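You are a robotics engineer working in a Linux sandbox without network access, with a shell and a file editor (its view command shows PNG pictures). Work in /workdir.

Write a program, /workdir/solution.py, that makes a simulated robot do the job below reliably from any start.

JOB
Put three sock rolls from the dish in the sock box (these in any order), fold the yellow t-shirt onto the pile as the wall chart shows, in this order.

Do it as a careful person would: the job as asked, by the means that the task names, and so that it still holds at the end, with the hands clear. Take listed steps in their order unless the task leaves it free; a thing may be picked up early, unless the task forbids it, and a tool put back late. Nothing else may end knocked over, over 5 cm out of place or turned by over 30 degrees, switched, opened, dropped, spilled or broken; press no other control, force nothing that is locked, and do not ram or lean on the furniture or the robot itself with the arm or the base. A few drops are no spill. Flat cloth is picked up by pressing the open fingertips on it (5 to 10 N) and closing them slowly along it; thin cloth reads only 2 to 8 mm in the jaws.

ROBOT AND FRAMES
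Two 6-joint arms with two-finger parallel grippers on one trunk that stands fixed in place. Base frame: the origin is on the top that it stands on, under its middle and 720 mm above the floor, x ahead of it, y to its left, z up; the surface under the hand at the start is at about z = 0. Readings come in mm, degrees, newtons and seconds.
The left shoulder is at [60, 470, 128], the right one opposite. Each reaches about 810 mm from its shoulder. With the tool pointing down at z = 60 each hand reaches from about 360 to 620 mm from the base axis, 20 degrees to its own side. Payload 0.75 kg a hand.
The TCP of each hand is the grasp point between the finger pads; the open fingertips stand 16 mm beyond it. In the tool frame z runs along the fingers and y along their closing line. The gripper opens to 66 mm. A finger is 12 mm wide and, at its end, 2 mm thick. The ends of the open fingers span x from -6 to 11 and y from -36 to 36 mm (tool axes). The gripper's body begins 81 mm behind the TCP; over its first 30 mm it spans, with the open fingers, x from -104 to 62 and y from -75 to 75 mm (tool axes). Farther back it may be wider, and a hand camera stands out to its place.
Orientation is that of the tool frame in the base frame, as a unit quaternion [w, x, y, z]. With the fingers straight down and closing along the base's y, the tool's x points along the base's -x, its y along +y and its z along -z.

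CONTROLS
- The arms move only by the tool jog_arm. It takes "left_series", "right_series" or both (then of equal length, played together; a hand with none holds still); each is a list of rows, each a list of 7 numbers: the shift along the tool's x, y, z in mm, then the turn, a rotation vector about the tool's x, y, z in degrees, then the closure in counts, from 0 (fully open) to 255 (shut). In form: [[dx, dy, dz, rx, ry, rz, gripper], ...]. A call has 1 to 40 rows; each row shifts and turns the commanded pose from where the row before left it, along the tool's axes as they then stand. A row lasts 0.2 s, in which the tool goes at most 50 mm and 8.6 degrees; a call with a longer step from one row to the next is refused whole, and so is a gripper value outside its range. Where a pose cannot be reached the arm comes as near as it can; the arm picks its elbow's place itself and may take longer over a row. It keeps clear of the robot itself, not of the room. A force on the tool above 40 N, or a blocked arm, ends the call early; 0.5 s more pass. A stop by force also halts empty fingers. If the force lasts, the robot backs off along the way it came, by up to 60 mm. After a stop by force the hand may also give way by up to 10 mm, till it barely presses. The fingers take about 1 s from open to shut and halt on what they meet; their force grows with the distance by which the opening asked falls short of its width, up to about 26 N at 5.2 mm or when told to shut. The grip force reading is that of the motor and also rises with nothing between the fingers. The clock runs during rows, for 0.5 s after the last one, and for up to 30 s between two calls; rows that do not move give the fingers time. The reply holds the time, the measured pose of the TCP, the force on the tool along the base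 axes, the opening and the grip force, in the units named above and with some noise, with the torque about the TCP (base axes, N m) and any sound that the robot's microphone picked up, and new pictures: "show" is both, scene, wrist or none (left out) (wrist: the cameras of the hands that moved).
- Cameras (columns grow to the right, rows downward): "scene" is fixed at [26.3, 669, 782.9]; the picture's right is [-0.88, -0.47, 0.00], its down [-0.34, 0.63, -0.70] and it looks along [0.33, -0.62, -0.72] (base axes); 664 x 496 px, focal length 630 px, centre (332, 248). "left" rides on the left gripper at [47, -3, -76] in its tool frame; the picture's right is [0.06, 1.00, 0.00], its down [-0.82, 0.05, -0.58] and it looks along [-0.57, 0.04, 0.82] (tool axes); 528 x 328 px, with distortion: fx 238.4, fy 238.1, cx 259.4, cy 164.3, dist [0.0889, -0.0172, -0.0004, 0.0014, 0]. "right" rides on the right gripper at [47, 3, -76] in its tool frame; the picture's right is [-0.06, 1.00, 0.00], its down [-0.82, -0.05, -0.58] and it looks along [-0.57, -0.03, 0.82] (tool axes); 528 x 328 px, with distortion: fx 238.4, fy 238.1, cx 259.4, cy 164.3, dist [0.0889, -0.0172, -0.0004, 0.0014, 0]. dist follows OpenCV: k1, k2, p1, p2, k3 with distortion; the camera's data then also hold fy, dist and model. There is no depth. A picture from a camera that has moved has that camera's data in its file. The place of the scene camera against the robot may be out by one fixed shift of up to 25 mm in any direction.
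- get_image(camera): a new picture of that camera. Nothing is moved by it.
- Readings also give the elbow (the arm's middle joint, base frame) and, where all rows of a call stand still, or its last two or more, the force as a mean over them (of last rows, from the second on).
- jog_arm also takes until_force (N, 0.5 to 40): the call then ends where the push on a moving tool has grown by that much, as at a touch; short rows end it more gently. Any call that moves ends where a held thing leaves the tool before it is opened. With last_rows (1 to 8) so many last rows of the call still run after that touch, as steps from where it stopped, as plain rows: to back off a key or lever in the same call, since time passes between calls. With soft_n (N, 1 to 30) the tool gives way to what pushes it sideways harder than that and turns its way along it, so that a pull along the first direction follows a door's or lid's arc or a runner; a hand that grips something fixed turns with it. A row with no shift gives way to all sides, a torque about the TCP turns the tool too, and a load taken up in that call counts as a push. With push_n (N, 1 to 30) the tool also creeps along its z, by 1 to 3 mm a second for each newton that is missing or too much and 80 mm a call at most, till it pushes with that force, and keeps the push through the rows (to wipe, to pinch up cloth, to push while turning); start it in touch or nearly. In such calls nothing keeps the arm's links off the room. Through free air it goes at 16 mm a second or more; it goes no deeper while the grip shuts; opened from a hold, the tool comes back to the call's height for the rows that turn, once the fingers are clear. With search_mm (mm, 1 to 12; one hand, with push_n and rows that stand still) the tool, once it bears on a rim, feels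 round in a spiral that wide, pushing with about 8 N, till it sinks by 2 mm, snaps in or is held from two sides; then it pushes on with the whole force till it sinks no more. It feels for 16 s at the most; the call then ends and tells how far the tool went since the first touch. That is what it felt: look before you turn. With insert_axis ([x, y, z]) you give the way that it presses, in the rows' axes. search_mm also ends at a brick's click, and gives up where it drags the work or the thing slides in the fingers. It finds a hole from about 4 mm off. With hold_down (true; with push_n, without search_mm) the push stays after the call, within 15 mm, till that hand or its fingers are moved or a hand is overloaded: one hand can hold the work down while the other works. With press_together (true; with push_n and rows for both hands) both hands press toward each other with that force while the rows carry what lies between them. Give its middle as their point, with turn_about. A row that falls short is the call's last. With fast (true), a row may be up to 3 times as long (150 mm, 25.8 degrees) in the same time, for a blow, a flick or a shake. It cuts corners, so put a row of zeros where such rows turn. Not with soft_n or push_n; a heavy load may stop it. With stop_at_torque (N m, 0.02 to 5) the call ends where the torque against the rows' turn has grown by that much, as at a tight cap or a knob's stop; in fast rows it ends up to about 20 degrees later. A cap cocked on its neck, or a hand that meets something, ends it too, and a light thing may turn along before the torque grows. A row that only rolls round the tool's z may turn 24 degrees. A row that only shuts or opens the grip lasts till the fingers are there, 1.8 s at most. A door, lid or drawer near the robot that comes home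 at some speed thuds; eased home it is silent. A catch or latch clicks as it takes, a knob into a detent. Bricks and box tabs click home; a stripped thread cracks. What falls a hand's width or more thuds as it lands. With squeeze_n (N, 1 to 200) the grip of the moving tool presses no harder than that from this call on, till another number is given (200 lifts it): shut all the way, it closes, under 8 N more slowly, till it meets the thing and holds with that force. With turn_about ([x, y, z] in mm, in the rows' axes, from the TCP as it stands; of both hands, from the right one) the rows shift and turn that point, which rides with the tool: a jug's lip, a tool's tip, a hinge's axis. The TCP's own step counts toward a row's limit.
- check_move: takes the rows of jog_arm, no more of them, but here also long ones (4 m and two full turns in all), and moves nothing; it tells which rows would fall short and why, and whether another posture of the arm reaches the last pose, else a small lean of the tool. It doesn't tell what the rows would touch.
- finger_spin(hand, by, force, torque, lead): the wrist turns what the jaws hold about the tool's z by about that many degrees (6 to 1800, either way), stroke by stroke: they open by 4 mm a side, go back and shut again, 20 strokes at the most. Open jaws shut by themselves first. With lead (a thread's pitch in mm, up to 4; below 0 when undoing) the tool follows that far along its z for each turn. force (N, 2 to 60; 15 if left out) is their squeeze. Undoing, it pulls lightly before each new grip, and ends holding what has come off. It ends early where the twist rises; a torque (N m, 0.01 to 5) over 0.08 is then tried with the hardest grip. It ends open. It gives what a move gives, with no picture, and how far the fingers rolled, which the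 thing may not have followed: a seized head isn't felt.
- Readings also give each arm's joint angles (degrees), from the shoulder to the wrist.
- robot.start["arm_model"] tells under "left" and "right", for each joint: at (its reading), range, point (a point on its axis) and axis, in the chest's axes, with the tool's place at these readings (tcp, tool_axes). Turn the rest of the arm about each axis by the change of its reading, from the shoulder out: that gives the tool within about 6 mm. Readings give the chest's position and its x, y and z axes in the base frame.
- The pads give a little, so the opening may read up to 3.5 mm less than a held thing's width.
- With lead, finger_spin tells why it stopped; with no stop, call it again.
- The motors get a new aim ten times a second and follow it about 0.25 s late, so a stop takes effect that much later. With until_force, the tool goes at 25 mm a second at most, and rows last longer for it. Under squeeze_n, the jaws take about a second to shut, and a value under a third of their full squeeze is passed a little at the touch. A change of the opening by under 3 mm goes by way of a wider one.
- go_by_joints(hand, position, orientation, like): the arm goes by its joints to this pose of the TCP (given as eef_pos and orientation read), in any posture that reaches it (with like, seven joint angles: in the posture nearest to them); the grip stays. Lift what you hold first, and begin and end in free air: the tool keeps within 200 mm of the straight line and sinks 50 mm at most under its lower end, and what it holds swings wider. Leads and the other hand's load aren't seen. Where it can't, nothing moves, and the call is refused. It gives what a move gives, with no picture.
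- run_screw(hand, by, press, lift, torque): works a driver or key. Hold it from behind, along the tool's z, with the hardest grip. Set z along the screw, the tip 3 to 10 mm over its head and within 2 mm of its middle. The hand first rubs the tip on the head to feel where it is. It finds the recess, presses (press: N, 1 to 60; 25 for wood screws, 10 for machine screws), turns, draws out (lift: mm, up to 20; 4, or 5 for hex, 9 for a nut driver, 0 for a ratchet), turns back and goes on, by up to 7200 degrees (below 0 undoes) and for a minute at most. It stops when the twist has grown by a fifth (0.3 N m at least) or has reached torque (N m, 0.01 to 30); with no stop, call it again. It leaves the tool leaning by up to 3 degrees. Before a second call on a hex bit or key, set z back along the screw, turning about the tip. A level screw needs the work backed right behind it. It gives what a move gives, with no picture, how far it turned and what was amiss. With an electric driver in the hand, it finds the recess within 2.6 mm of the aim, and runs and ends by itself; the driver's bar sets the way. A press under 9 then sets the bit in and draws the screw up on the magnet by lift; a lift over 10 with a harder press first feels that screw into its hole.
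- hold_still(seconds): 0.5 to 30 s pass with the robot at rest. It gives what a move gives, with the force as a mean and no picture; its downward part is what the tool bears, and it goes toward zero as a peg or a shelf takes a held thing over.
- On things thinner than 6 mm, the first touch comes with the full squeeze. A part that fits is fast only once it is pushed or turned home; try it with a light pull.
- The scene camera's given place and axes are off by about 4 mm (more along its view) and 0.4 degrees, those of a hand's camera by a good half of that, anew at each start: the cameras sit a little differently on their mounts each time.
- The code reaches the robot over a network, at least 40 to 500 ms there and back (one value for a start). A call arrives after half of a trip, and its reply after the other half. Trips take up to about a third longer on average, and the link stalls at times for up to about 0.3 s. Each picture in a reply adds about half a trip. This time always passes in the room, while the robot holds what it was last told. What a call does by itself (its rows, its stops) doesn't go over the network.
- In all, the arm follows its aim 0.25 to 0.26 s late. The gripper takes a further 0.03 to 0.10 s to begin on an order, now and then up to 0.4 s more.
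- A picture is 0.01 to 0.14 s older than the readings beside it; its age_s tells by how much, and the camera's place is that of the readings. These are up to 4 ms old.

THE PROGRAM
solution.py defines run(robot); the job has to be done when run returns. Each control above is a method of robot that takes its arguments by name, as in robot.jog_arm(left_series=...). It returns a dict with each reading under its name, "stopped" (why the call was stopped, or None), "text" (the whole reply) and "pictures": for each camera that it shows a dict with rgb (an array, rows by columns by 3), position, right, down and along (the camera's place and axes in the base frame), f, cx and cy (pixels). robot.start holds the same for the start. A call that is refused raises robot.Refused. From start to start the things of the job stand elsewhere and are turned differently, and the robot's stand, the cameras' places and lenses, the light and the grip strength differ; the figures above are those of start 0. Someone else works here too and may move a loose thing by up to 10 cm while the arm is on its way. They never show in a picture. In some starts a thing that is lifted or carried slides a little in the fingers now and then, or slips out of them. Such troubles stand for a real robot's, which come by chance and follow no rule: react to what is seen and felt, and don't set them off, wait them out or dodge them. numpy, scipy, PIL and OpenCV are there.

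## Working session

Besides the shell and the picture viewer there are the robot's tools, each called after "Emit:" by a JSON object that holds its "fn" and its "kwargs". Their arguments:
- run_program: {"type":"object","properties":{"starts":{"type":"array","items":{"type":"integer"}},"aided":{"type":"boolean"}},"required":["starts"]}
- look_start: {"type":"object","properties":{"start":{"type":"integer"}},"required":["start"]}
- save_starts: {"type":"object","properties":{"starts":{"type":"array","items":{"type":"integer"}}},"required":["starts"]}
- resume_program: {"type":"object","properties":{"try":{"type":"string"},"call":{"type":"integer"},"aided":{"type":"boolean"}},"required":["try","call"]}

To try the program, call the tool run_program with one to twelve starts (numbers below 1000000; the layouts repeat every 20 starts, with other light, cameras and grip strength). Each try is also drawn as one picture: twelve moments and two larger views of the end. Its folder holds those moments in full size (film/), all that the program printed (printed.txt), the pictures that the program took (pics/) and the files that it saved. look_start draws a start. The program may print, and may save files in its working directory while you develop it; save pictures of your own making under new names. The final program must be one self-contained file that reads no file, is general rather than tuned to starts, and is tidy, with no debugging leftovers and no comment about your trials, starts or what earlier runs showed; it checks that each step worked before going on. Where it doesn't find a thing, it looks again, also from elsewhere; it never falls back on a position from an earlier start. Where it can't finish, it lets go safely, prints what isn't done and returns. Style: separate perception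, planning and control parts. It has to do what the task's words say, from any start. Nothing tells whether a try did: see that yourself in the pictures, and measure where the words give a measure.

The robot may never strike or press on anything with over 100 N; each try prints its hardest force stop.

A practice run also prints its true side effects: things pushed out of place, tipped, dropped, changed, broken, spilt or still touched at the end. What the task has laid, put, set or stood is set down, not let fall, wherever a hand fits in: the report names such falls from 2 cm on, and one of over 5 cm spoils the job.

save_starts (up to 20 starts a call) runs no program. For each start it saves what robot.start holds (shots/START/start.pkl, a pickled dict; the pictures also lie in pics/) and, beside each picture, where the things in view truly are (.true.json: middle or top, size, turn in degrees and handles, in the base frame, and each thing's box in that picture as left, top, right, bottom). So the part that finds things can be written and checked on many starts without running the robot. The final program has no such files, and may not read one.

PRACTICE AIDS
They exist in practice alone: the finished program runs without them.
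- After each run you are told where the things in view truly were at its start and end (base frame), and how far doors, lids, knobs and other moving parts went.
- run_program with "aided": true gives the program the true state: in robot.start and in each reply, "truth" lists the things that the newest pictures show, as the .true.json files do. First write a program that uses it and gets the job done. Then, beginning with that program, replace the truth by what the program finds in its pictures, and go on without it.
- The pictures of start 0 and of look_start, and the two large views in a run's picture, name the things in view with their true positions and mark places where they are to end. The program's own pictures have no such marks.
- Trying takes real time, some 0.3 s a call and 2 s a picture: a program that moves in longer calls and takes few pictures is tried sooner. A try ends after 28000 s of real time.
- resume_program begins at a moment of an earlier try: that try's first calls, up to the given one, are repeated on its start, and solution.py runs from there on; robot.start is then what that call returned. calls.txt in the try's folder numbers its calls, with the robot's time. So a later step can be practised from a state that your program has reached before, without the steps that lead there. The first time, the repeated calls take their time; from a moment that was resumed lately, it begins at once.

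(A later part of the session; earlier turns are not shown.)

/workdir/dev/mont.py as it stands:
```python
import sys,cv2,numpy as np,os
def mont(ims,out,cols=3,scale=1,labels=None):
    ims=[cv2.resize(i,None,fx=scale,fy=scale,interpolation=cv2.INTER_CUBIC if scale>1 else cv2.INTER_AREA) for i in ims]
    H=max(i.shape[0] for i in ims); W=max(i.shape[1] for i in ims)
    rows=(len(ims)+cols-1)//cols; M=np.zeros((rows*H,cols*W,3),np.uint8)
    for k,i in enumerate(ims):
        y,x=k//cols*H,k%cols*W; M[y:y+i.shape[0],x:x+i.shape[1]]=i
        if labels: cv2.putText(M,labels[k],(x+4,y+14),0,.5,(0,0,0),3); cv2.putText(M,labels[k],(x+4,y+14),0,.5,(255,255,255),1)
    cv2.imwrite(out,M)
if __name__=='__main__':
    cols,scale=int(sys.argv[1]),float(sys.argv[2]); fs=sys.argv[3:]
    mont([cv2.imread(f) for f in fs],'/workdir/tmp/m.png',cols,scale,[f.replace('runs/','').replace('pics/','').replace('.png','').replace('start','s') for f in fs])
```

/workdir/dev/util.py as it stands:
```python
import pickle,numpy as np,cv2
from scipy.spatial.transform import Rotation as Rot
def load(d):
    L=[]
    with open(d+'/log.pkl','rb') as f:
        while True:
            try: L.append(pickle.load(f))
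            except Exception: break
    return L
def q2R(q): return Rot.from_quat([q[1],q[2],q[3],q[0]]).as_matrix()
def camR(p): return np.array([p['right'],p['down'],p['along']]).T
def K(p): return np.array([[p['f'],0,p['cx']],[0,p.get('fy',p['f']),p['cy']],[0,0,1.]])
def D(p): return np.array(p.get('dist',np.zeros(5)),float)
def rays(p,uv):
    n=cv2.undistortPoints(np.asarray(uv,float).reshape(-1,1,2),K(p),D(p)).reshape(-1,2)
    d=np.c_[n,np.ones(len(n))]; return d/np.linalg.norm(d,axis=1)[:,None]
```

View /workdir/tmp/m.png

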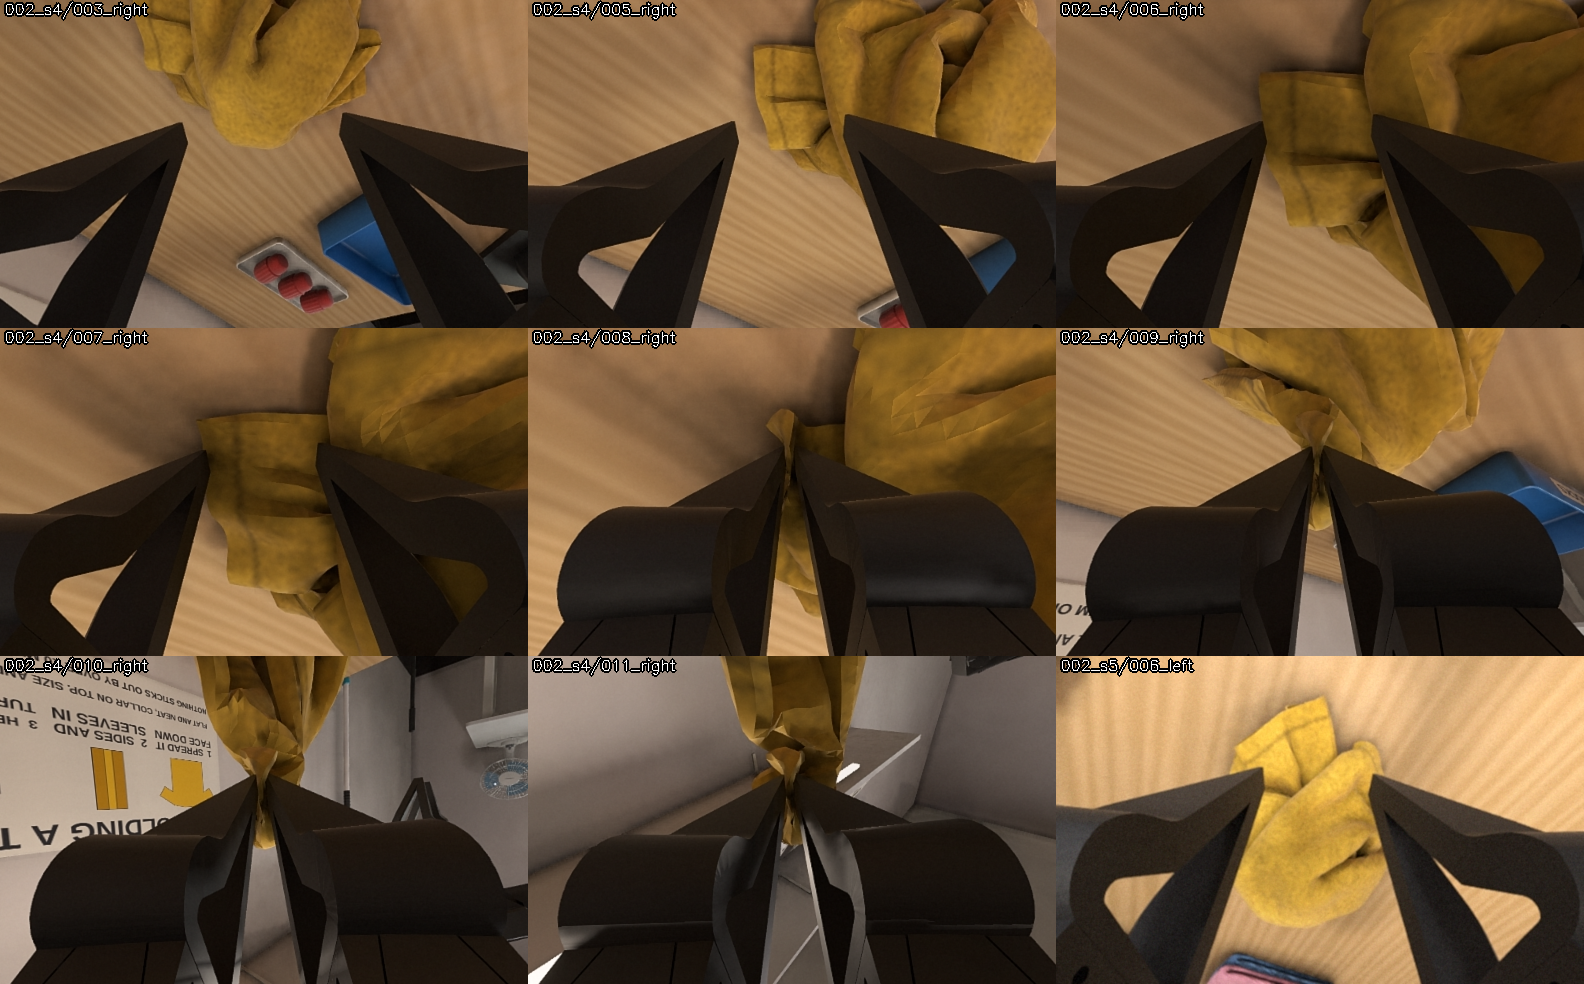

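```bash
cd /workdir; cat >> dev/util.py <<'EOF'
def project(p,P):
    c=(np.asarray(P,float)-p['position'])@camR(p); z=np.maximum(c[...,2],1e-3); x=c[...,0]/z; y=c[...,1]/z
    k1,k2,p1,p2,k3=D(p); r2=np.minimum(x*x+y*y,3); g=1+k1*r2+k2*r2*r2
    xd=x*g+2*p1*x*y+p2*(r2+2*x*x); yd=y*g+p1*(r2+2*y*y)+2*p2*x*y
    uv=np.stack([xd*p['f']+p['cx'],yd*p.get('fy',p['f'])+p['cy']],-1); uv[(c[...,2]<1)|(r2>=3)]=-1e4
    return uv
def top(p,x0=-50,x1=750,y0=-650,y1=650,res=2,z=0):
    X,Y=np.meshgrid(np.arange(x1,x0,-res),np.arange(y1,y0,-res),indexing='ij')
    uv=project(p,np.stack([X,Y,X*0+z],-1)).astype(np.float32)
    return cv2.remap(p['rgb'][...,::-1],uv[...,0],uv[...,1],cv2.INTER_CUBIC)
EOF
cat > tmp/c2.py <<'EOF'
import sys; sys.path.insert(0,'dev')
from util import *; from mont import mont
L=load('runs/003_start2')
ims=[top(L[0]['pictures']['scene'],res=2.5)]
for i in [1,2,3,4,5,6,8,9]:
    a=top(L[i]['pictures']['left'],res=2.5); b=top(L[i]['pictures']['right'],res=2.5); a[:,260:]=b[:,260:]; ims.append(a)
mont(ims,'tmp/m.png',3)
EOF
python3 tmp/c2.py
```

```text
(no output)
```

View /workdir/tmp/m.png

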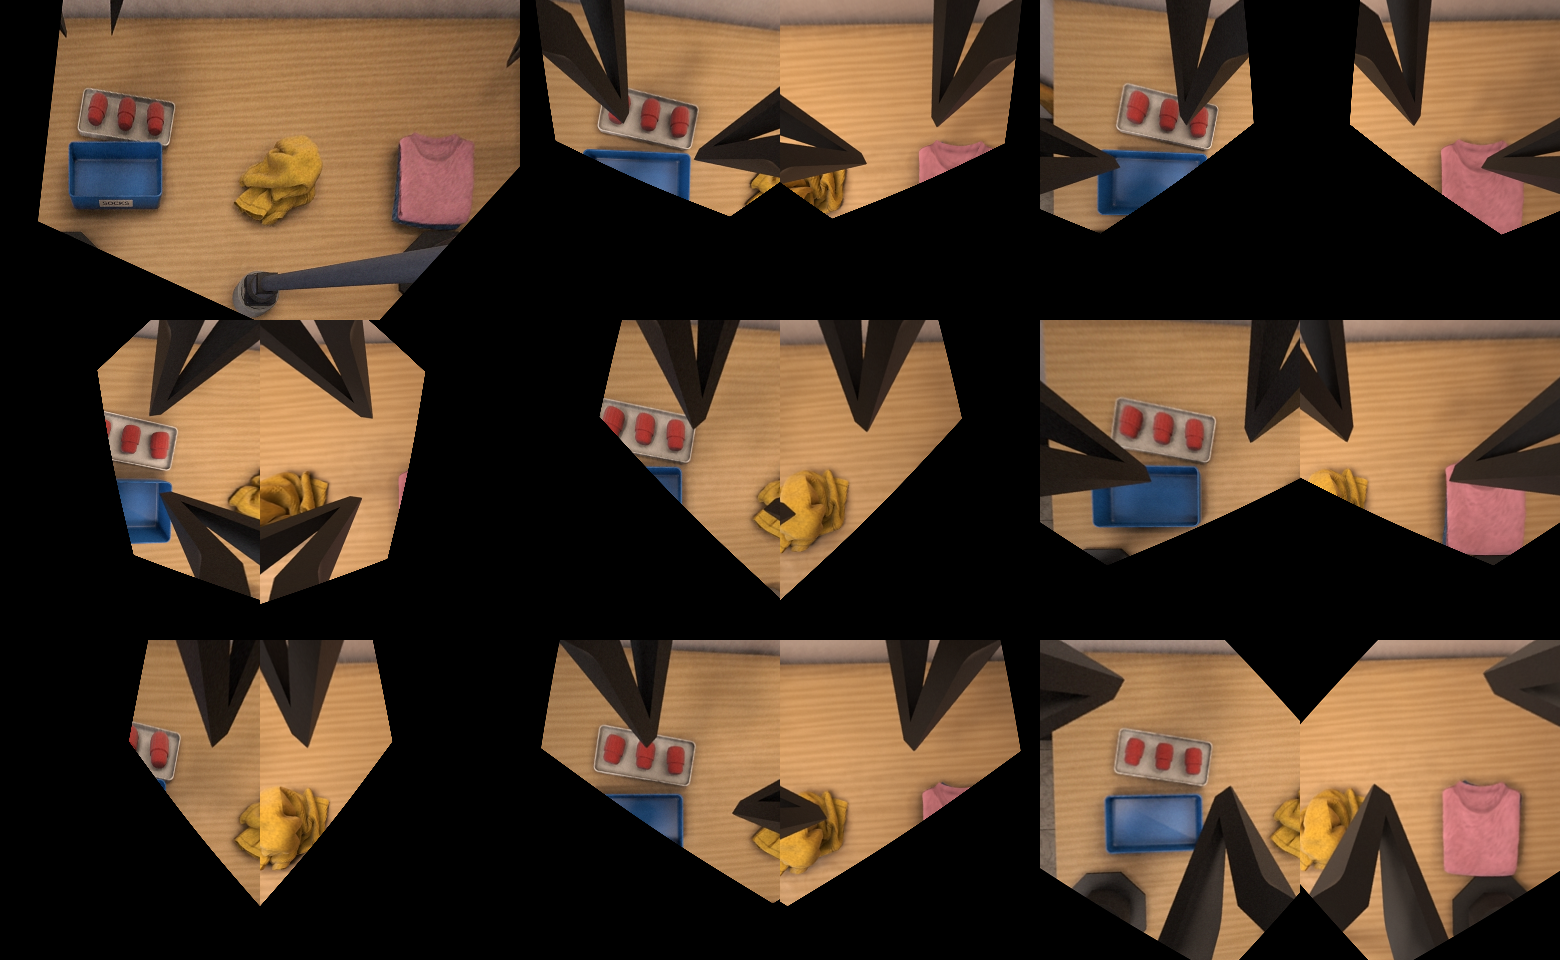

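```bash
cd /workdir; cat > dev/kin.py <<'EOF'
import numpy as np
from scipy.spatial.transform import Rotation as Rot
SH={'left':np.array([60,470,128.]),'right':np.array([60,-470,128.])}
L1,L2,L3,A0=305.94,300.,199.8,11.31
def rv(v): return Rot.from_rotvec(np.radians(v)).as_matrix()
def fk(h,q):
    R=rv([0,0,q[0]]); e=SH[h]+R@rv([0,q[1]+A0,0])@[0,0,L1]
    R=R@rv([0,q[1]+q[2],0]); w=e+R@[0,0,L2]
    R=R@rv([0,0,q[3]])@rv([0,q[4],0])@rv([0,0,q[5]])
    return w+R@[0,0,L3],R
def ik(h,p,R):
    w=p-R[:,2]*L3-SH[h]; d=np.linalg.norm(w)
    if d>L1+L2: return None
    q0=np.degrees(np.arctan2(w[1],w[0])); el=np.degrees(np.arctan2(np.hypot(*w[:2]),w[2]))
    a=np.degrees(np.arccos((L1**2+d*d-L2**2)/(2*L1*d))); b=np.degrees(np.arccos((L2**2+d*d-L1**2)/(2*L2*d)))
    q1=el-a-A0; q2=el+b-q1
    M=(rv([0,0,q0])@rv([0,q1+q2,0])).T@R
    return np.array([q0,q1,q2,*Rot.from_matrix(M).as_euler('ZYZ',degrees=True)])
EOF
cat > tmp/c3.py <<'EOF'
import sys; sys.path.insert(0,'dev')
from util import *; from kin import *
np.set_printoptions(precision=2,suppress=True,linewidth=200)
E=[];
for s in [1,2,3,6,8,13]:
  L=load(f'runs/003_start{s}')
  for h in SH:
    prev=None
    for i,r in enumerate(L):
        q=ik(h,np.array(r[h+'_eef_pos']),q2R(r[h+'_orientation'])); qc=ik(h,*r['cmd'][h][:2])
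        j=np.array(r[h+'_joint angles'])[[0,1,3,4,5,6]]
        if h=='left': j*=[-1,1,1,-1,1,-1]
        if prev is not None:
            E.append((qc-prev,qc-q))
            if s==1: print(h,i,'ik-read',q-j,'dq',(qc-prev).round(),'lag',qc-q)
        prev=qc
E=np.array(E).reshape(12,10,2,6)
print(E[:,:,1].std(0))
EOF
python3 tmp/c3.py
```

```text
left 1 ik-read [-0.02 -0.15  0.11  0.02 -0.08 -0.06] dq [-30.   0.  26.  -0. -27.  -3.] lag [ 0.01  0.58 -0.32 -0.22  0.16  0.26]
left 2 ik-read [ 0.   -0.08  0.11  0.   -0.08 -0.04] dq [  0.   0.   0.  -0.   0. -60.] lag [ 0.19  0.31 -0.31 -0.4   0.26 -0.06]
left 3 ik-read [-0.02 -0.07  0.09 -0.   -0.01 -0.08] dq [  5.  12. -13.   0.   1. 120.] lag [ 0.24  0.07 -0.26 -0.4   0.08  0.68]
left 4 ik-read [ 0.06 -0.17  0.25  0.02 -0.14 -0.03] dq [-26.   0. -20.  -0.  19. -60.] lag [ 0.07  0.39 -0.37 -0.42  0.04  0.03]
left 5 ik-read [ 0.06 -0.07  0.11 -0.08 -0.06 -0.09] dq [  0.   0.  -0.   0.   0. -70.] lag [ 0.28 -0.01  0.07 -0.32 -0.14 -0.01]
left 6 ik-read [-0.04 -0.12  0.16  0.   -0.16 -0.07] dq [ -6. -20.  34.  -0. -33.  70.] lag [ 0.37 -1.45  0.42 -1.   -0.45  0.87]
left 7 ik-read [ 0.02 -0.11  0.08 -0.11 -0.02  0.04] dq [ 20.  35. -43.  -0.  18.  50.] lag [ 0.09  0.09 -0.4  -0.09  0.04  0.06]
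left 8 ik-read [-0.07 -0.13  0.17  0.02 -0.03 -0.01] dq [ -2.  -4. -10.   0.  34. -50.] lag [ 0.29 -1.93  0.08 -0.52 -0.06 -0.19]
left 9 ik-read [-0.06 -0.13  0.11  0.1  -0.02 -0.12] dq [  11.  -33.   21.    0.  -38. -160.] lag [ 0.49 -0.62 -0.58 -0.3   0.13  0.12]
left 10 ik-read [-0.03 -0.07  0.11  0.04  0.01 -0.15] dq [ -2.  11.  31.  -0.  -2. 160.] lag [-0.08  0.3   0.29 -0.14 -0.03  0.05]
right 1 ik-read [ 0.02 -0.14  0.06 -0.02 -0.03  0.07] dq [27. -6.  7.  0. -2.  0.] lag [-0.31 -0.84  0.43  0.42 -0.29 -0.47]
right 2 ik-read [ 0.01 -0.04 -0.01 -0.04  0.1   0.01] dq [ 0.  0.  0.  0.  0. 60.] lag [-0.31 -0.83  0.41  0.34 -0.22  0.09]
right 3 ik-read [ 0.03 -0.01  0.08  0.05  0.07  0.09] dq [  -5.   12.  -13.   -0.    1. -120.] lag [-0.15  0.31 -0.25  0.25 -0.1  -0.09]
right 4 ik-read [-0.05 -0.1   0.04  0.07 -0.01 -0.02] dq [ 26.   0. -20.   0.  19.  60.] lag [-0.48  0.62 -1.16  0.63  0.51 -0.28]
right 5 ik-read [ 0.   -0.19  0.1  -0.09 -0.11  0.06] dq [ 0.  0. -0. -0.  0. 70.] lag [-0.54  0.41 -0.62  0.69  0.21 -0.16]
right 6 ik-read [ 0.02 -0.14  0.06  0.01  0.01  0.08] dq [  6. -20.  34.   0. -33. -70.] lag [-0.45 -1.23  0.63  0.99 -0.63 -0.68]
right 7 ik-read [ 0.01 -0.1   0.12  0.06  0.    0.13] dq [-20.  35. -43.   0.  18. -50.] lag [-0.21  0.59 -0.94  0.34  0.23 -0.33]
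right 8 ik-read [ 0.01 -0.15  0.21 -0.05 -0.2   0.06] dq [  2.  -4. -10.  -0.  34.  50.] lag [-0.43 -1.51 -0.46  0.85  0.31 -0.06]
right 9 ik-read [ 0.02 -0.12  0.14 -0.01 -0.07  0.18] dq [-11. -33.  21.  -0. -38. 160.] lag [-0.45 -0.12 -1.22  0.31  0.29 -0.18]
right 10 ik-read [ 0.01 -0.13  0.18  0.02 -0.06  0.06] dq [   2.   11.   31.    0.   -2. -160.] lag [-0.    0.56  0.31  0.08 -0.06 -0.46]
[[0.14 0.69 0.42 0.27 0.27 0.3 ]
 [0.15 0.52 0.19 0.3  0.16 0.21]
 [0.19 0.18 0.21 0.25 0.16 0.44]
 [0.26 0.4  0.54 0.47 0.27 0.21]
 [0.38 0.27 0.34 0.51 0.15 0.14]
 [0.48 0.22 0.26 1.   0.2  0.9 ]
 [0.33 0.32 0.62 0.29 0.4  0.4 ]
 [0.3  0.19 0.36 0.57 0.26 0.21]
 [0.41 0.18 0.29 0.42 0.17 0.26]
 [0.16 0.11 0.15 0.19 0.09 0.46]]
```

```bash
cd /workdir; cat dev/kin.py > dev/lib1.py; cat >> dev/lib1.py <<'EOF'
import time,pickle,os,re,cv2
np.set_printoptions(precision=1,suppress=True,linewidth=200)
DOWN=np.diag([-1.,1,-1]); TIP=np.array([2.5,0,16])
START=int(re.findall(r'start(\d+)',os.getcwd())[-1]) if 'start' in os.getcwd() else -1
def log(*a):
    with open('log.txt','a') as f: print(*a,file=f)
def q2R(q): return Rot.from_quat([q[1],q[2],q[3],q[0]]).as_matrix()
def ori(yaw=0,tilt=0,toward=None):
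    a=np.radians(yaw if toward is None else toward)
    return rv(tilt*np.array([np.sin(a),-np.cos(a),0]))@rv([0,0,yaw])@DOWN
def azim(h,p): return np.degrees(np.arctan2(p[1]-SH[h][1],p[0]-SH[h][0]))
def unit(v): v=np.array(v,float); return v/np.linalg.norm(v)
def ang(v): return np.degrees(np.arctan2(v[1],v[0]))
def wrap(a): return (a+180)%360-180
def reach(h,tip,R,m=590):
    p=np.array(tip,float)-R@TIP
    if np.linalg.norm(p-R[:,2]*L3-SH[h])>m: return False
    q=ik(h,p,R); return -100<q[1]<68 and q[2]<172 and q[4]<122
def auto(h,tip,yaw,toward=None,t0=0):
    for t in range(int(t0),115,1):
        R=ori(yaw,t,toward)
        if reach(h,tip,R): return R
    log('UNREACHABLE',h,tip,yaw); return ori(yaw,60,toward)
def lean(h,tip,yaw,t0=0): return auto(h,tip,yaw,azim(h,tip),t0)
def G(w): return int(round(255*(1-w/66)))
def P3(p,z): return np.array([p[0],p[1],z],float)
class Bot:
    def __init__(s,robot):
        s.r=robot; s.last=robot.start; s.n=0; s.t0=time.time(); s.truth={}
        if 'left_width' not in s.last: s.last=robot.hold_still(seconds=0.5); s.n=1
        s.p={h:s.pos(h) for h in SH}; s.R={h:s.rot(h) for h in SH}
        s.g={h:(255 if s.last[h+'_width']<14 else G(min(66,s.last[h+'_width']))) for h in SH}
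        s.rec('start',s.last)
    def pos(s,h): return np.array(s.last[h+'_eef_pos'],float)+s.rot(h)@TIP
    def rot(s,h): return q2R(s.last[h+'_orientation'])
    def F(s,h): return np.array(s.last.get(h+'_mean force',s.last[h+'_wrist_force']))
    def rec(s,tag,r):
        d=dict(r); d['tag']=tag; d['n']=s.n; d['cmd']={h:(s.p[h].copy(),s.R[h].copy(),s.g[h]) for h in SH}
        for t in r.get('truth') or []: s.truth[t['name']]=t
        with open('log.pkl','ab') as f: pickle.dump(d,f)
        log(s.n,tag,'t',r.get('time_s'),'real %.0f'%(time.time()-s.t0),r.get('stopped') or '',*[f"| {h[0]} {s.pos(h).round()} e{(s.pos(h)-s.p[h]).round()} F{s.F(h).round()} w{r[h+'_width']}" for h in SH if h+'_width' in r])
        s.n+=1
    @property
    def S(s): return s.truth['small yellow t-shirt']
    @property
    def K(s): return np.array(s.S['own_corners']+[s.S['neck']])
    def path(s,tag,W,show=None,**kw):
        """W: list of dicts with left/right=(tip,R,grip), step, n"""
        hands=[h for h in SH if any(h in w for w in W)]; rows={h:[] for h in hands}
        for w in W:
            n=w.get('n',1); D={}
            for h in hands:
                p,R,g=w.get(h,(None,None,None))
                p=s.p[h] if p is None else np.array(p,float); R=s.R[h] if R is None else R; g=s.g[h] if g is None else g
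                v=np.degrees(Rot.from_matrix(s.R[h].T@R).as_rotvec()); D[h]=(p,R,g,v)
                n=max(n,int(np.ceil(max(np.linalg.norm(p-s.p[h])/w.get('step',45),np.linalg.norm(v)/w.get('rstep',8.4))-1e-6)))
            for h,(p,R,g,v) in D.items():
                for i in range(n):
                    Ra=s.R[h]@rv(v*i/n); Rb=s.R[h]@rv(v*(i+1)/n)
                    d=Ra.T@((p-s.p[h])/n-Rb@TIP+Ra@TIP)
                    rows[h].append([*map(float,d.round(4)),*map(float,(v/n).round(4)),int(round(s.g[h]+(g-s.g[h])*(i+1)/n))])
                s.p[h],s.R[h],s.g[h]=p,R,g
        N=len(rows[hands[0]])
        for i in range(0,N,40):
            k=dict(kw)
            if show and i+40>=N: k['show']=show
            s.last=s.r.jog_arm(**{h+'_series':v[i:i+40] for h,v in rows.items()},**k); s.rec(tag,s.last)
        return s.last
    def go(s,tag,show=None,wait=0,kw={},**w): return s.path(tag,[w]+([{'n':wait}] if wait else []),show,**kw)
    def img(s,c,tag=''):
        r=s.r.get_image(camera=c); s.rec('img '+c+' '+tag,r); return r['pictures'][c]
    def pinch(s,T,w=40,over=20,show=None,z0=60):
        R={h:auto(h,P3(p,-over),y) for h,(p,y) in T.items()}
        s.path('above',[{h:(P3(T[h][0],z0+60),lean(h,P3(T[h][0],z0+60),T[h][1]),G(w)) for h in T},{h:(P3(T[h][0],30),R[h],None) for h in T}],show)
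        s.path('press',[dict({h:(P3(T[h][0],-over),None,None) for h in T},step=12),{'n':3}])
        s.path('close',[dict({h:(None,None,255) for h in T},n=7),{'n':2}],show)
    def view(s,tag='view',cx=380,cy=-60):
        W={}
        for h,sg in (('left',1),('right',-1)):
            p=np.array([cx-30,cy+sg*200,450]); a=azim(h,p); W[h]=(p,lean(h,p,-sg*80),0)
        s.go(tag,show='both',wait=1,**W); log(s.S)
EOF
cat dev/lib1.py > solution.py; cat >> solution.py <<'EOF'
def pair(x,cy,d,z,t0=0,yaw=70):
    o={}
    for h,sg in (('left',1),('right',-1)):
        p=np.array([x,cy+sg*d/2,z]); o[h]=(p,lean(h,p,-sg*yaw,t0),None)
    return o
def stretch(b,x,cy,z,d,dmax):
    while d<dmax:
        d+=20; b.go(f'stretch {d}',wait=3,show='scene',**pair(x,cy,d,z,60))
        f=b.F('right')[1]-b.F('left')[1]; lag=d-np.linalg.norm(b.pos('left')-b.pos('right')); K=b.K
        log('   d',d,'lag %.1f'%lag,'f %.1f'%f,'hem %.0f sl %.0f'%(np.linalg.norm(K[0]-K[1]),np.linalg.norm(K[2]-K[3])))
        if f>22 or lag>14: break
    return d-lag
def run(robot):
    b=Bot(robot); K=b.K; c=np.array(b.S['centre'])
    i,j=(2,3) if K[2][1]>K[3][1] else (3,2)
    ins={1:5,2:5,3:15,7:15}[START]
    T={h:(K[k]+unit((c-K[k])*[1,1,0])*ins,azim(h,K[k])) for h,k in (('left',i),('right',j))}
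    R={h:ori(T[h][1],20) for h in T}
    b.path('above',[{h:(P3(T[h][0],150),R[h],G(40)) for h in T},{h:(P3(T[h][0],30),R[h],None) for h in T}],'both')
    b.path('press',[dict({h:(P3(T[h][0],-16),None,None) for h in T},step=12),{'n':3}])
    b.path('close',[dict({h:(None,None,255) for h in T},n=7),{'n':2}],'both')
    cy=-50
    b.path('lift',[{h:(P3(T[h][0],80),None,None) for h in T},pair(300,cy,260,300,40),pair(300,cy,380,480,60)],'scene')
    d=stretch(b,300,cy,480,380,640)-15
    b.path('lay',[pair(220,cy,d,450,60),pair(220,cy,d,380,55),pair(300,cy,d,300,45),pair(450,cy,d,150,40),pair(560,cy,d,70,35),pair(620,cy,d,30,35)],'scene')
    b.path('open',[{h:(None,None,G(50)) for h in SH},pair(600,cy,d+60,120,35)],'scene')
    b.view(); K=b.K
    i,j=(0,1) if K[0][1]>K[1][1] else (1,0); c=np.array(b.S['centre'])
    T={h:(K[k]+unit((c-K[k])*[1,1,0])*22,y) for h,k,y in (('left',i,-80),('right',j,80))}
    b.pinch(T,show='both')
    d=np.linalg.norm(T['left'][0]-T['right'][0])
    b.path('lift',[{h:(P3(T[h][0],80),None,None) for h in T},pair(330,cy,d,300,40,80),pair(420,cy,d,500,60,80)],'scene')
    d=stretch(b,420,cy,500,d-20,440)-10
    b.path('lay',[pair(580,cy,d,490,60,80),pair(580,cy,d,420,60,80),pair(480,cy,d,320,45,80),pair(300,cy,d,140,30,80),pair(200,cy,d,50,30,80),pair(130,cy,d,10,30,80)],'scene')
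    b.path('open',[{h:(None,None,G(50)) for h in SH},pair(130,cy,d+80,120,30,80)],'scene')
    b.view()
EOF
```

```text
(no output)
```

Emit:
{"fn": "run_program", "kwargs": {"starts": [1,2,3,7], "aided": true}}

```text
start 1: the program ran to its end; ended at 59 s after 19 calls; force stops 0; side effects: none; picture: runs/004_start1/film.png
truly, at the start (base frame, mm): sock roll middle [456.0, 254.0, 22.0], turned -73.0 degrees; sock box top [271.0, 333.0, 4.0], turned -93.0 degrees; sock roll middle [432.0, 396.0, 22.0], turned -87.0 degrees; sock roll middle [444.0, 325.0, 22.0], turned -80.0 degrees; small yellow t-shirt middle [288.0, -51.0, 32.0], its own corners (two of the hem, then the upper outer ends) [[209.0, -55.0, 1.0], [281.0, -47.0, 1.0], [337.0, -149.0, 1.0], [233.0, 26.0, 1.0]], the middle of its top edge [372.0, -73.0, 5.0], 21% lying open; folded pink t-shirt middle [399.0, -445.0, 31.0], turned -72.0 degrees; folded blue t-shirt middle [412.0, -445.0, 10.0], turned -75.0 degrees; sock box middle [271.0, 333.0, 28.0], turned -93.0 degrees; dish middle [444.0, 325.0, 8.0], turned -80.0 degrees
truly, at the end (base frame, mm): sock roll middle [456.0, 254.0, 22.0], turned -73.0 degrees; sock box top [271.0, 333.0, 4.0], turned -93.0 degrees; sock roll middle [432.0, 396.0, 22.0], turned -87.0 degrees; sock roll middle [444.0, 325.0, 22.0], turned -80.0 degrees; small yellow t-shirt middle [329.0, -46.0, 5.0], its own corners (two of the hem, then the upper outer ends) [[102.0, 107.0, 2.0], [113.0, -207.0, 2.0], [411.0, -224.0, 2.0], [404.0, 135.0, 8.0]], the middle of its top edge [527.0, -47.0, 2.0], 91% lying open

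start 2: the program ran to its end; ended at 69 s after 17 calls; force stops 0; side effects: none; picture: runs/004_start2/film.png
truly, at the start (base frame, mm): sock roll middle [430.0, 243.0, 22.0], turned -92.0 degrees; sock box top [285.0, 340.0, 4.0], turned -90.0 degrees; sock roll middle [442.0, 314.0, 22.0], turned -99.0 degrees; sock roll middle [454.0, 385.0, 22.0], turned -106.0 degrees; small yellow t-shirt middle [282.0, -69.0, 32.0], its own corners (two of the hem, then the upper outer ends) [[361.0, -65.0, 1.0], [289.0, -73.0, 1.0], [233.0, 29.0, 1.0], [337.0, -146.0, 1.0]], the middle of its top edge [198.0, -47.0, 5.0], 20% lying open; folded pink t-shirt middle [282.0, -434.0, 31.0], turned -93.0 degrees; folded blue t-shirt middle [287.0, -448.0, 10.0], turned -97.0 degrees; sock box middle [285.0, 340.0, 28.0], turned -90.0 degrees; dish middle [442.0, 314.0, 8.0], turned -99.0 degrees
truly, at the end (base frame, mm): sock roll middle [430.0, 243.0, 22.0], turned -92.0 degrees; sock box top [285.0, 340.0, 4.0], turned -90.0 degrees; sock roll middle [442.0, 314.0, 22.0], turned -99.0 degrees; sock roll middle [454.0, 385.0, 22.0], turned -106.0 degrees; small yellow t-shirt middle [329.0, -52.0, 6.0], its own corners (two of the hem, then the upper outer ends) [[109.0, -201.0, 4.0], [115.0, 106.0, 2.0], [412.0, 102.0, 7.0], [412.0, -194.0, 1.0]], the middle of its top edge [524.0, -51.0, 2.0], 88% lying open

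start 3: the program ran to its end; ended at 50 s after 29 calls; force stops 0; side effects: none; picture: runs/004_start3/film.png
truly, at the start (base frame, mm): sock roll middle [466.0, 246.0, 22.0], turned -82.0 degrees; sock box top [277.0, 336.0, 4.0], turned -96.0 degrees; sock roll middle [463.0, 390.0, 22.0], turned -96.0 degrees; sock roll middle [464.0, 318.0, 22.0], turned -89.0 degrees; small yellow t-shirt middle [288.0, -51.0, 32.0], its own corners (two of the hem, then the upper outer ends) [[209.0, -55.0, 1.0], [281.0, -47.0, 1.0], [337.0, -149.0, 1.0], [233.0, 26.0, 1.0]], the middle of its top edge [372.0, -73.0, 5.0], 21% lying open; folded pink t-shirt middle [420.0, -439.0, 31.0], turned -95.0 degrees; folded blue t-shirt middle [430.0, -453.0, 10.0], turned -98.0 degrees; sock box middle [277.0, 336.0, 28.0], turned -96.0 degrees; dish middle [464.0, 318.0, 8.0], turned -89.0 degrees
truly, at the end (base frame, mm): sock roll middle [466.0, 246.0, 22.0], turned -82.0 degrees; sock box top [277.0, 336.0, 4.0], turned -96.0 degrees; sock roll middle [463.0, 390.0, 22.0], turned -96.0 degrees; sock roll middle [464.0, 318.0, 22.0], turned -89.0 degrees; small yellow t-shirt middle [204.0, -199.0, 23.0], its own corners (two of the hem, then the upper outer ends) [[179.0, 30.0, 4.0], [179.0, -206.0, 1.0], [219.0, -426.0, 1.0], [231.0, -100.0, 18.0]], the middle of its top edge [226.0, -211.0, 2.0], 26% lying open; folded pink t-shirt middle [420.0, -439.0, 31.0], turned -95.0 degrees

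start 7: the program ran to its end; ended at 65 s after 17 calls; force stops 0; side effects: none; picture: runs/004_start7/film.png
truly, at the start (base frame, mm): sock roll middle [454.0, 394.0, 22.0], turned -107.0 degrees; sock box top [270.0, 338.0, 4.0], turned -93.0 degrees; sock roll middle [430.0, 252.0, 22.0], turned -93.0 degrees; sock roll middle [442.0, 323.0, 22.0], turned -100.0 degrees; small yellow t-shirt middle [282.0, -69.0, 32.0], its own corners (two of the hem, then the upper outer ends) [[361.0, -65.0, 1.0], [289.0, -73.0, 1.0], [233.0, 29.0, 1.0], [337.0, -146.0, 1.0]], the middle of its top edge [198.0, -47.0, 5.0], 20% lying open; folded pink t-shirt middle [382.0, -448.0, 31.0], turned -102.0 degrees; folded blue t-shirt middle [390.0, -461.0, 10.0], turned -105.0 degrees; sock box middle [270.0, 338.0, 28.0], turned -93.0 degrees; dish middle [442.0, 323.0, 8.0], turned -100.0 degrees
truly, at the end (base frame, mm): sock roll middle [454.0, 394.0, 22.0], turned -107.0 degrees; sock box top [270.0, 338.0, 4.0], turned -93.0 degrees; sock roll middle [430.0, 252.0, 22.0], turned -93.0 degrees; sock roll middle [442.0, 323.0, 22.0], turned -100.0 degrees; small yellow t-shirt middle [334.0, -62.0, 5.0], its own corners (two of the hem, then the upper outer ends) [[118.0, -202.0, 2.0], [123.0, 104.0, 4.0], [411.0, 88.0, 1.0], [400.0, -216.0, 3.0]], the middle of its top edge [530.0, -67.0, 2.0], 89% lying open
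```

```bash
cd /workdir; cut -c1-200 runs/004_start1/log.txt; for s in 1 2 3 7; do for n in $(grep -E '^[0-9]+ (lift|view|lay)' runs/004_start$s/log.txt | cut -d' ' -f1); do printf "runs/004_start$s/pics/%03d_scene.png\n" $n; done; done | xargs python3 dev/mont.py 6 0.5
```

```text
0 start t 0.0 real 0  | l [344. 485. 320.] e[0. 0. 0.] F[0. 0. 0.] w66.0 | r [ 393. -470.  188.] e[0. 0. 0.] F[-0. -1. -0.] w66.0
1 above t 4.1 real 5  | l [239.  24.  31.] e[3. 2. 1.] F[ 0. -1.  4.] w40.0 | r [ 338. -145.   34.] e[ 3. -0.  4.] F[2. 1. 5.] w40.2
2 press t 6.3 real 14  | l [242.  15.   2.] e[ 6. -7. 18.] F[-0.  2. 18.] w39.9 | r [ 343. -139.    2.] e[ 8.  6. 18.] F[-0. -1. 17.] w40.2
3 close t 15.2 real 72  | l [243.  14.   2.] e[ 7. -8. 18.] F[-0.  2. 18.] w6.6 | r [ 342. -136.    2.] e[ 7.  8. 18.] F[-1.  2. 19.] w3.0
4 lift t 19.1 real 98  | l [301. 132. 469.] e[  1.  -8. -11.] F[ 1. -2. -2.] w4.3 | r [ 299. -235.  472.] e[-1.  5. -8.] F[-0.  1. -5.] w2.9
5 stretch 400 t 20.6 real 105  | l [302. 143. 472.] e[ 2. -7. -8.] F[ 3. -5.  5.] w4.3 | r [ 300. -244.  474.] e[ 0.  6. -6.] F[ 1.  3. -1.] w2.9
   d 400 lag 12.9 f 7.6 hem 299 sl 392
6 stretch 420 t 22.1 real 115  | l [301. 151. 473.] e[ 1. -9. -7.] F[ 2. -6.  5.] w4.3 | r [ 299. -254.  478.] e[-1.  6. -2.] F[2. 4. 5.] w2.9
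   d 420 lag 15.0 f 10.0 hem 299 sl 410
7 lay t 26.6 real 138  | l [616. 144.  29.] e[-4. -1. -1.] F[-8.  4. -0.] w4.2 | r [ 617. -245.   30.] e[-3.  0. -0.] F[-9. -2. -0.] w2.9
8 open t 29.5 real 151  | l [600. 174.  99.] e[  0.  -1. -21.] F[ 8. -5. -0.] w50.2 | r [ 600. -274.  105.] e[  0.   1. -15.] F[ 6.  3. -1.] w49.9
9 view t 32.4 real 157  | l [349. 140. 449.] e[-1. -0. -1.] F[ -5.   6. -10.] w66.0 | r [ 345. -259.  452.] e[-5.  1.  2.] F[ -5.  -5. -12.] w64.0
{'name': 'small yellow t-shirt', 'centre': [533.0, -19.0, 8.0], 'corners': [[621.0, 163.0, 30.0], [346.0, 151.0, 12.0], [324.0, -152.0, 2.0], [639.0, -256.0, 16.0]], 'top_z': 42.0, 'own_corners': [[34
10 above t 35.3 real 161  | l [366. 137.  36.] e[ 1. -1.  6.] F[ 2. -1.  2.] w40.0 | r [ 346. -142.   36.] e[ 4. -2.  6.] F[1. 2. 3.] w40.0
11 press t 37.7 real 169  | l [371. 132.   2.] e[ 6. -6. 22.] F[-0.  0. 30.] w40.2 | r [ 351. -136.    2.] e[ 8.  4. 22.] F[ 0. -1. 28.] w40.2
12 close t 39.9 real 182 stopped in row 4 (right hand): the held thing left the tool; the commanded pose is now the measured one | l [370. 130.   2.] e[ 5. -8. 22.] F[-3.  1. 23.] w16.5 | r [ 351. -13
13 lift t 43.6 real 202  | l [398.  97. 527.] e[-22.   7.  27.] F[-5.  1. -9.] w4.0 | r [ 399. -198.  518.] e[-21.  -8.  18.] F[-4.  1. -8.] w4.3
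14 stretch 279.07468108737913 t 45.3 real 210  | l [401.  96. 525.] e[-19.   6.  25.] F[ 2. -6.  5.] w3.9 | r [ 401. -198.  521.] e[-19.  -8.  21.] F[-4.  0. -8.] w4.3
   d 279.07468108737913 lag -14.6 f 5.9 hem 311 sl 326
15 stretch 299.07468108737913 t 46.8 real 215  | l [407.  97. 511.] e[-13.  -2.  11.] F[ 3. -8.  2.] w3.9 | r [ 404. -204.  520.] e[-16.  -4.  20.] F[1. 6. 1.] w4.3
   d 299.07468108737913 lag -1.9 f 13.9 hem 319 sl 305
16 stretch 319.07468108737913 t 48.3 real 220  | l [406. 104. 510.] e[-14.  -5.  10.] F[  6. -13.  10.] w3.8 | r [ 407. -207.  513.] e[-13.   2.  13.] F[ 5. 10.  8.] w4.3
   d 319.07468108737913 lag 7.6 f 23.0 hem 333 sl 315
17 lay t 53.4 real 242  | l [137.  94.  31.] e[ 7. -7. 21.] F[-1. -2.  3.] w3.4 | r [ 141. -191.   26.] e[11.  9. 16.] F[0. 2. 4.] w4.2
18 open t 55.5 real 249  | l [131. 141. 123.] e[1. 1. 3.] F[ 1. -0. -4.] w49.6 | r [ 133. -240.  124.] e[3. 0. 4.] F[-0. -0. -4.] w49.6
19 view t 58.4 real 252  | l [333. 149. 475.] e[-17.   9.  25.] F[ -4.   4. -10.] w66.0 | r [ 336. -271.  470.] e[-14. -11.  20.] F[ -5.  -4. -11.] w66.0
{'name': 'small yellow t-shirt', 'centre': [329.0, -46.0, 5.0], 'corners': [[481.0, 112.0, 11.0], [102.0, 107.0, 2.0], [113.0, -207.0, 2.0], [486.0, -212.0, 15.0]], 'top_z': 32.0, 'own_corners': [[102
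```

View /workdir/tmp/m.png

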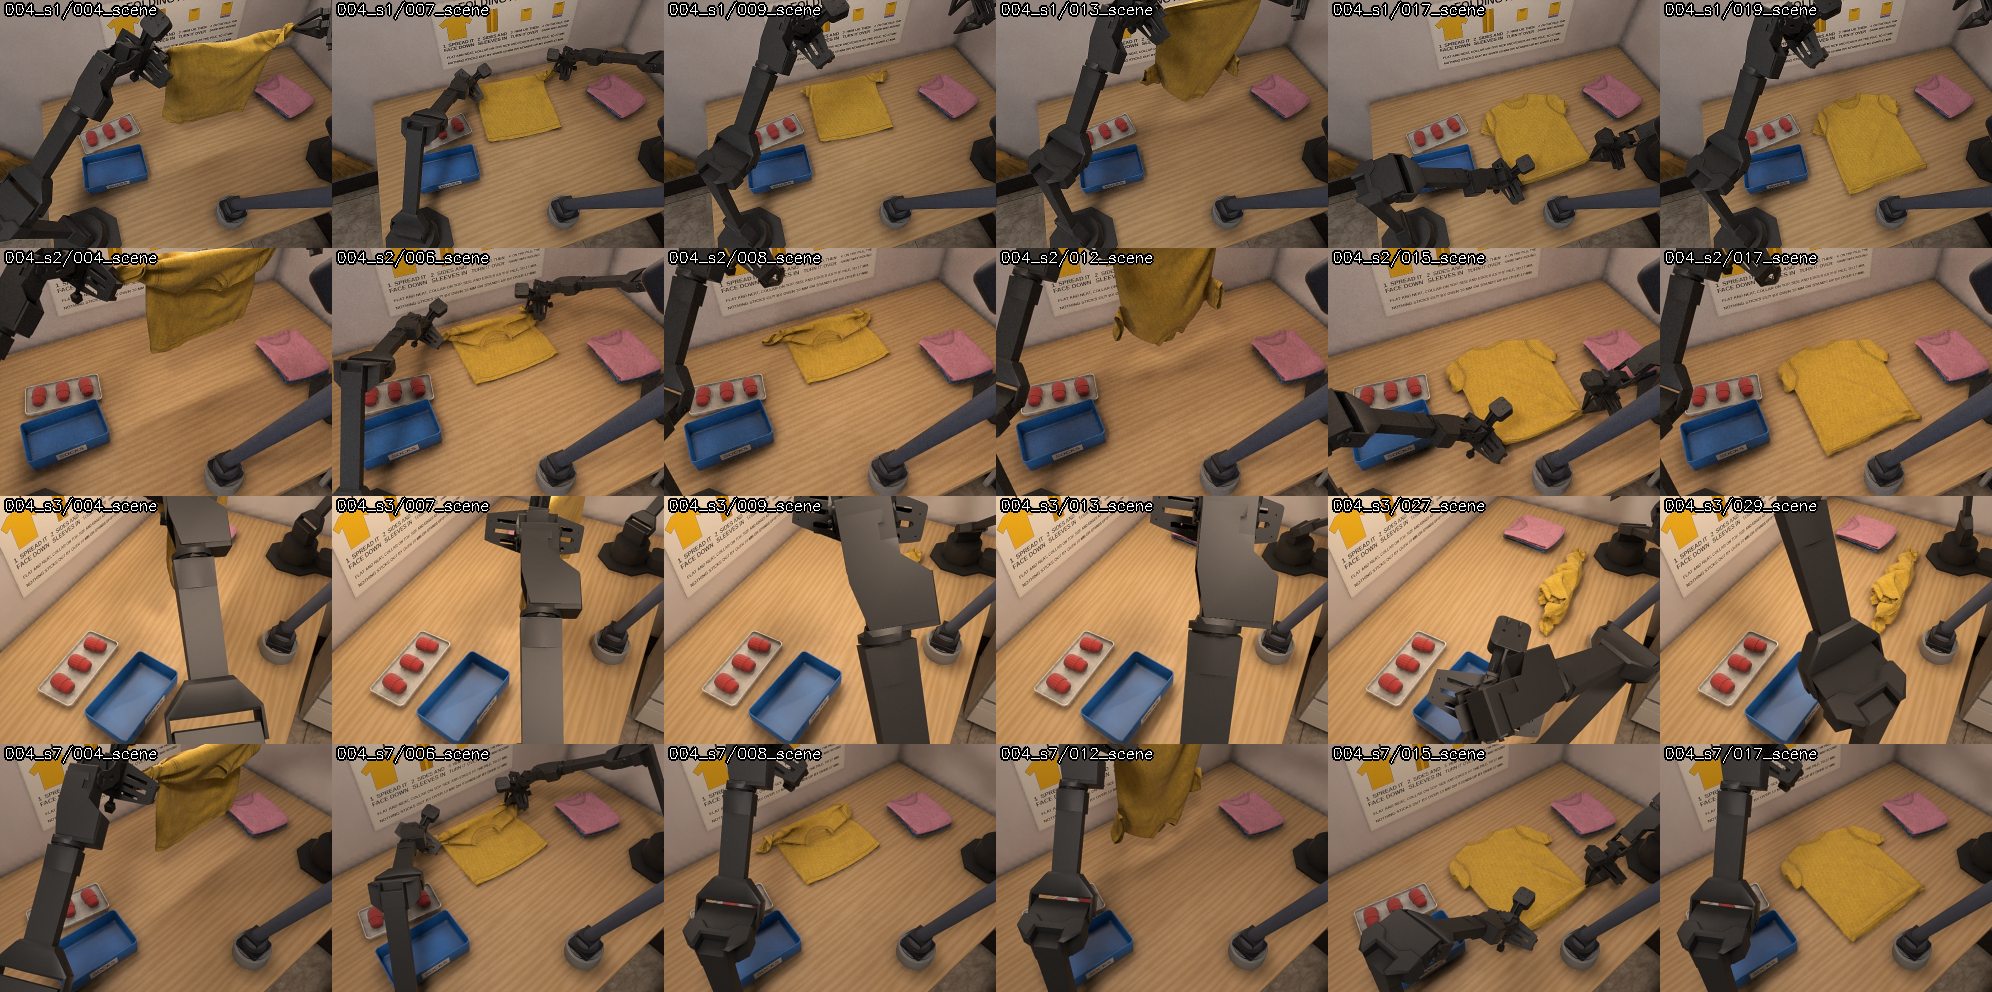

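```bash
cd /workdir; head -6 runs/004_start3/log.txt | cut -c1-220; cat > tmp/c4.py <<'EOF'
import sys; sys.path.insert(0,'dev')
from util import *; from mont import mont
ims=[]
for s in [1,2]:
    L=load(f'runs/004_start{s}')
    r=L[-1]
    for c in ['scene','left','right']: ims.append(top(r['pictures'][c],50,600,-350,250,1))
mont(ims,'tmp/m.png',3)
EOF
python3 tmp/c4.py
```

```text
0 start t 0.0 real 0  | l [321. 327. 272.] e[0. 0. 0.] F[-0. -0.  0.] w66.0 | r [ 393. -470.  188.] e[0. 0. 0.] F[-0.  1.  0.] w66.0
1 above t 3.0 real 4  | l [244.  12.  36.] e[ 2. -2.  6.] F[ 1. -2.  3.] w40.1 | r [ 333. -136.   36.] e[ 3. -0.  6.] F[2. 1. 2.] w40.3
2 press t 5.1 real 17  | l [247.   5.   6.] e[ 6. -8. 22.] F[-0.  1. 18.] w40.1 | r [ 338. -129.    3.] e[ 8.  7. 19.] F[-0. -1. 19.] w40.3
3 close t 8.0 real 38 stopped in row 5 (left hand): the held thing left the tool; the commanded pose is now the measured one | l [247.   4.   6.] e[  5. -10.  22.] F[-1. -0. 17.] w14.4 | r [ 340. -128.    4.] e[ 9.  7. 2
4 lift t 11.6 real 64  | l [291. 150. 483.] e[-9. 10.  3.] F[ 0. -4. -5.] w5.8 | r [ 289. -243.  485.] e[-11.  -3.   5.] F[ 2.  5. -5.] w4.3
5 stretch 400 t 13.1 real 72  | l [290. 156. 489.] e[-10.   6.   9.] F[  3. -11.   6.] w5.8 | r [ 288. -252.  490.] e[-12.  -2.  10.] F[3. 8. 2.] w4.3
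```

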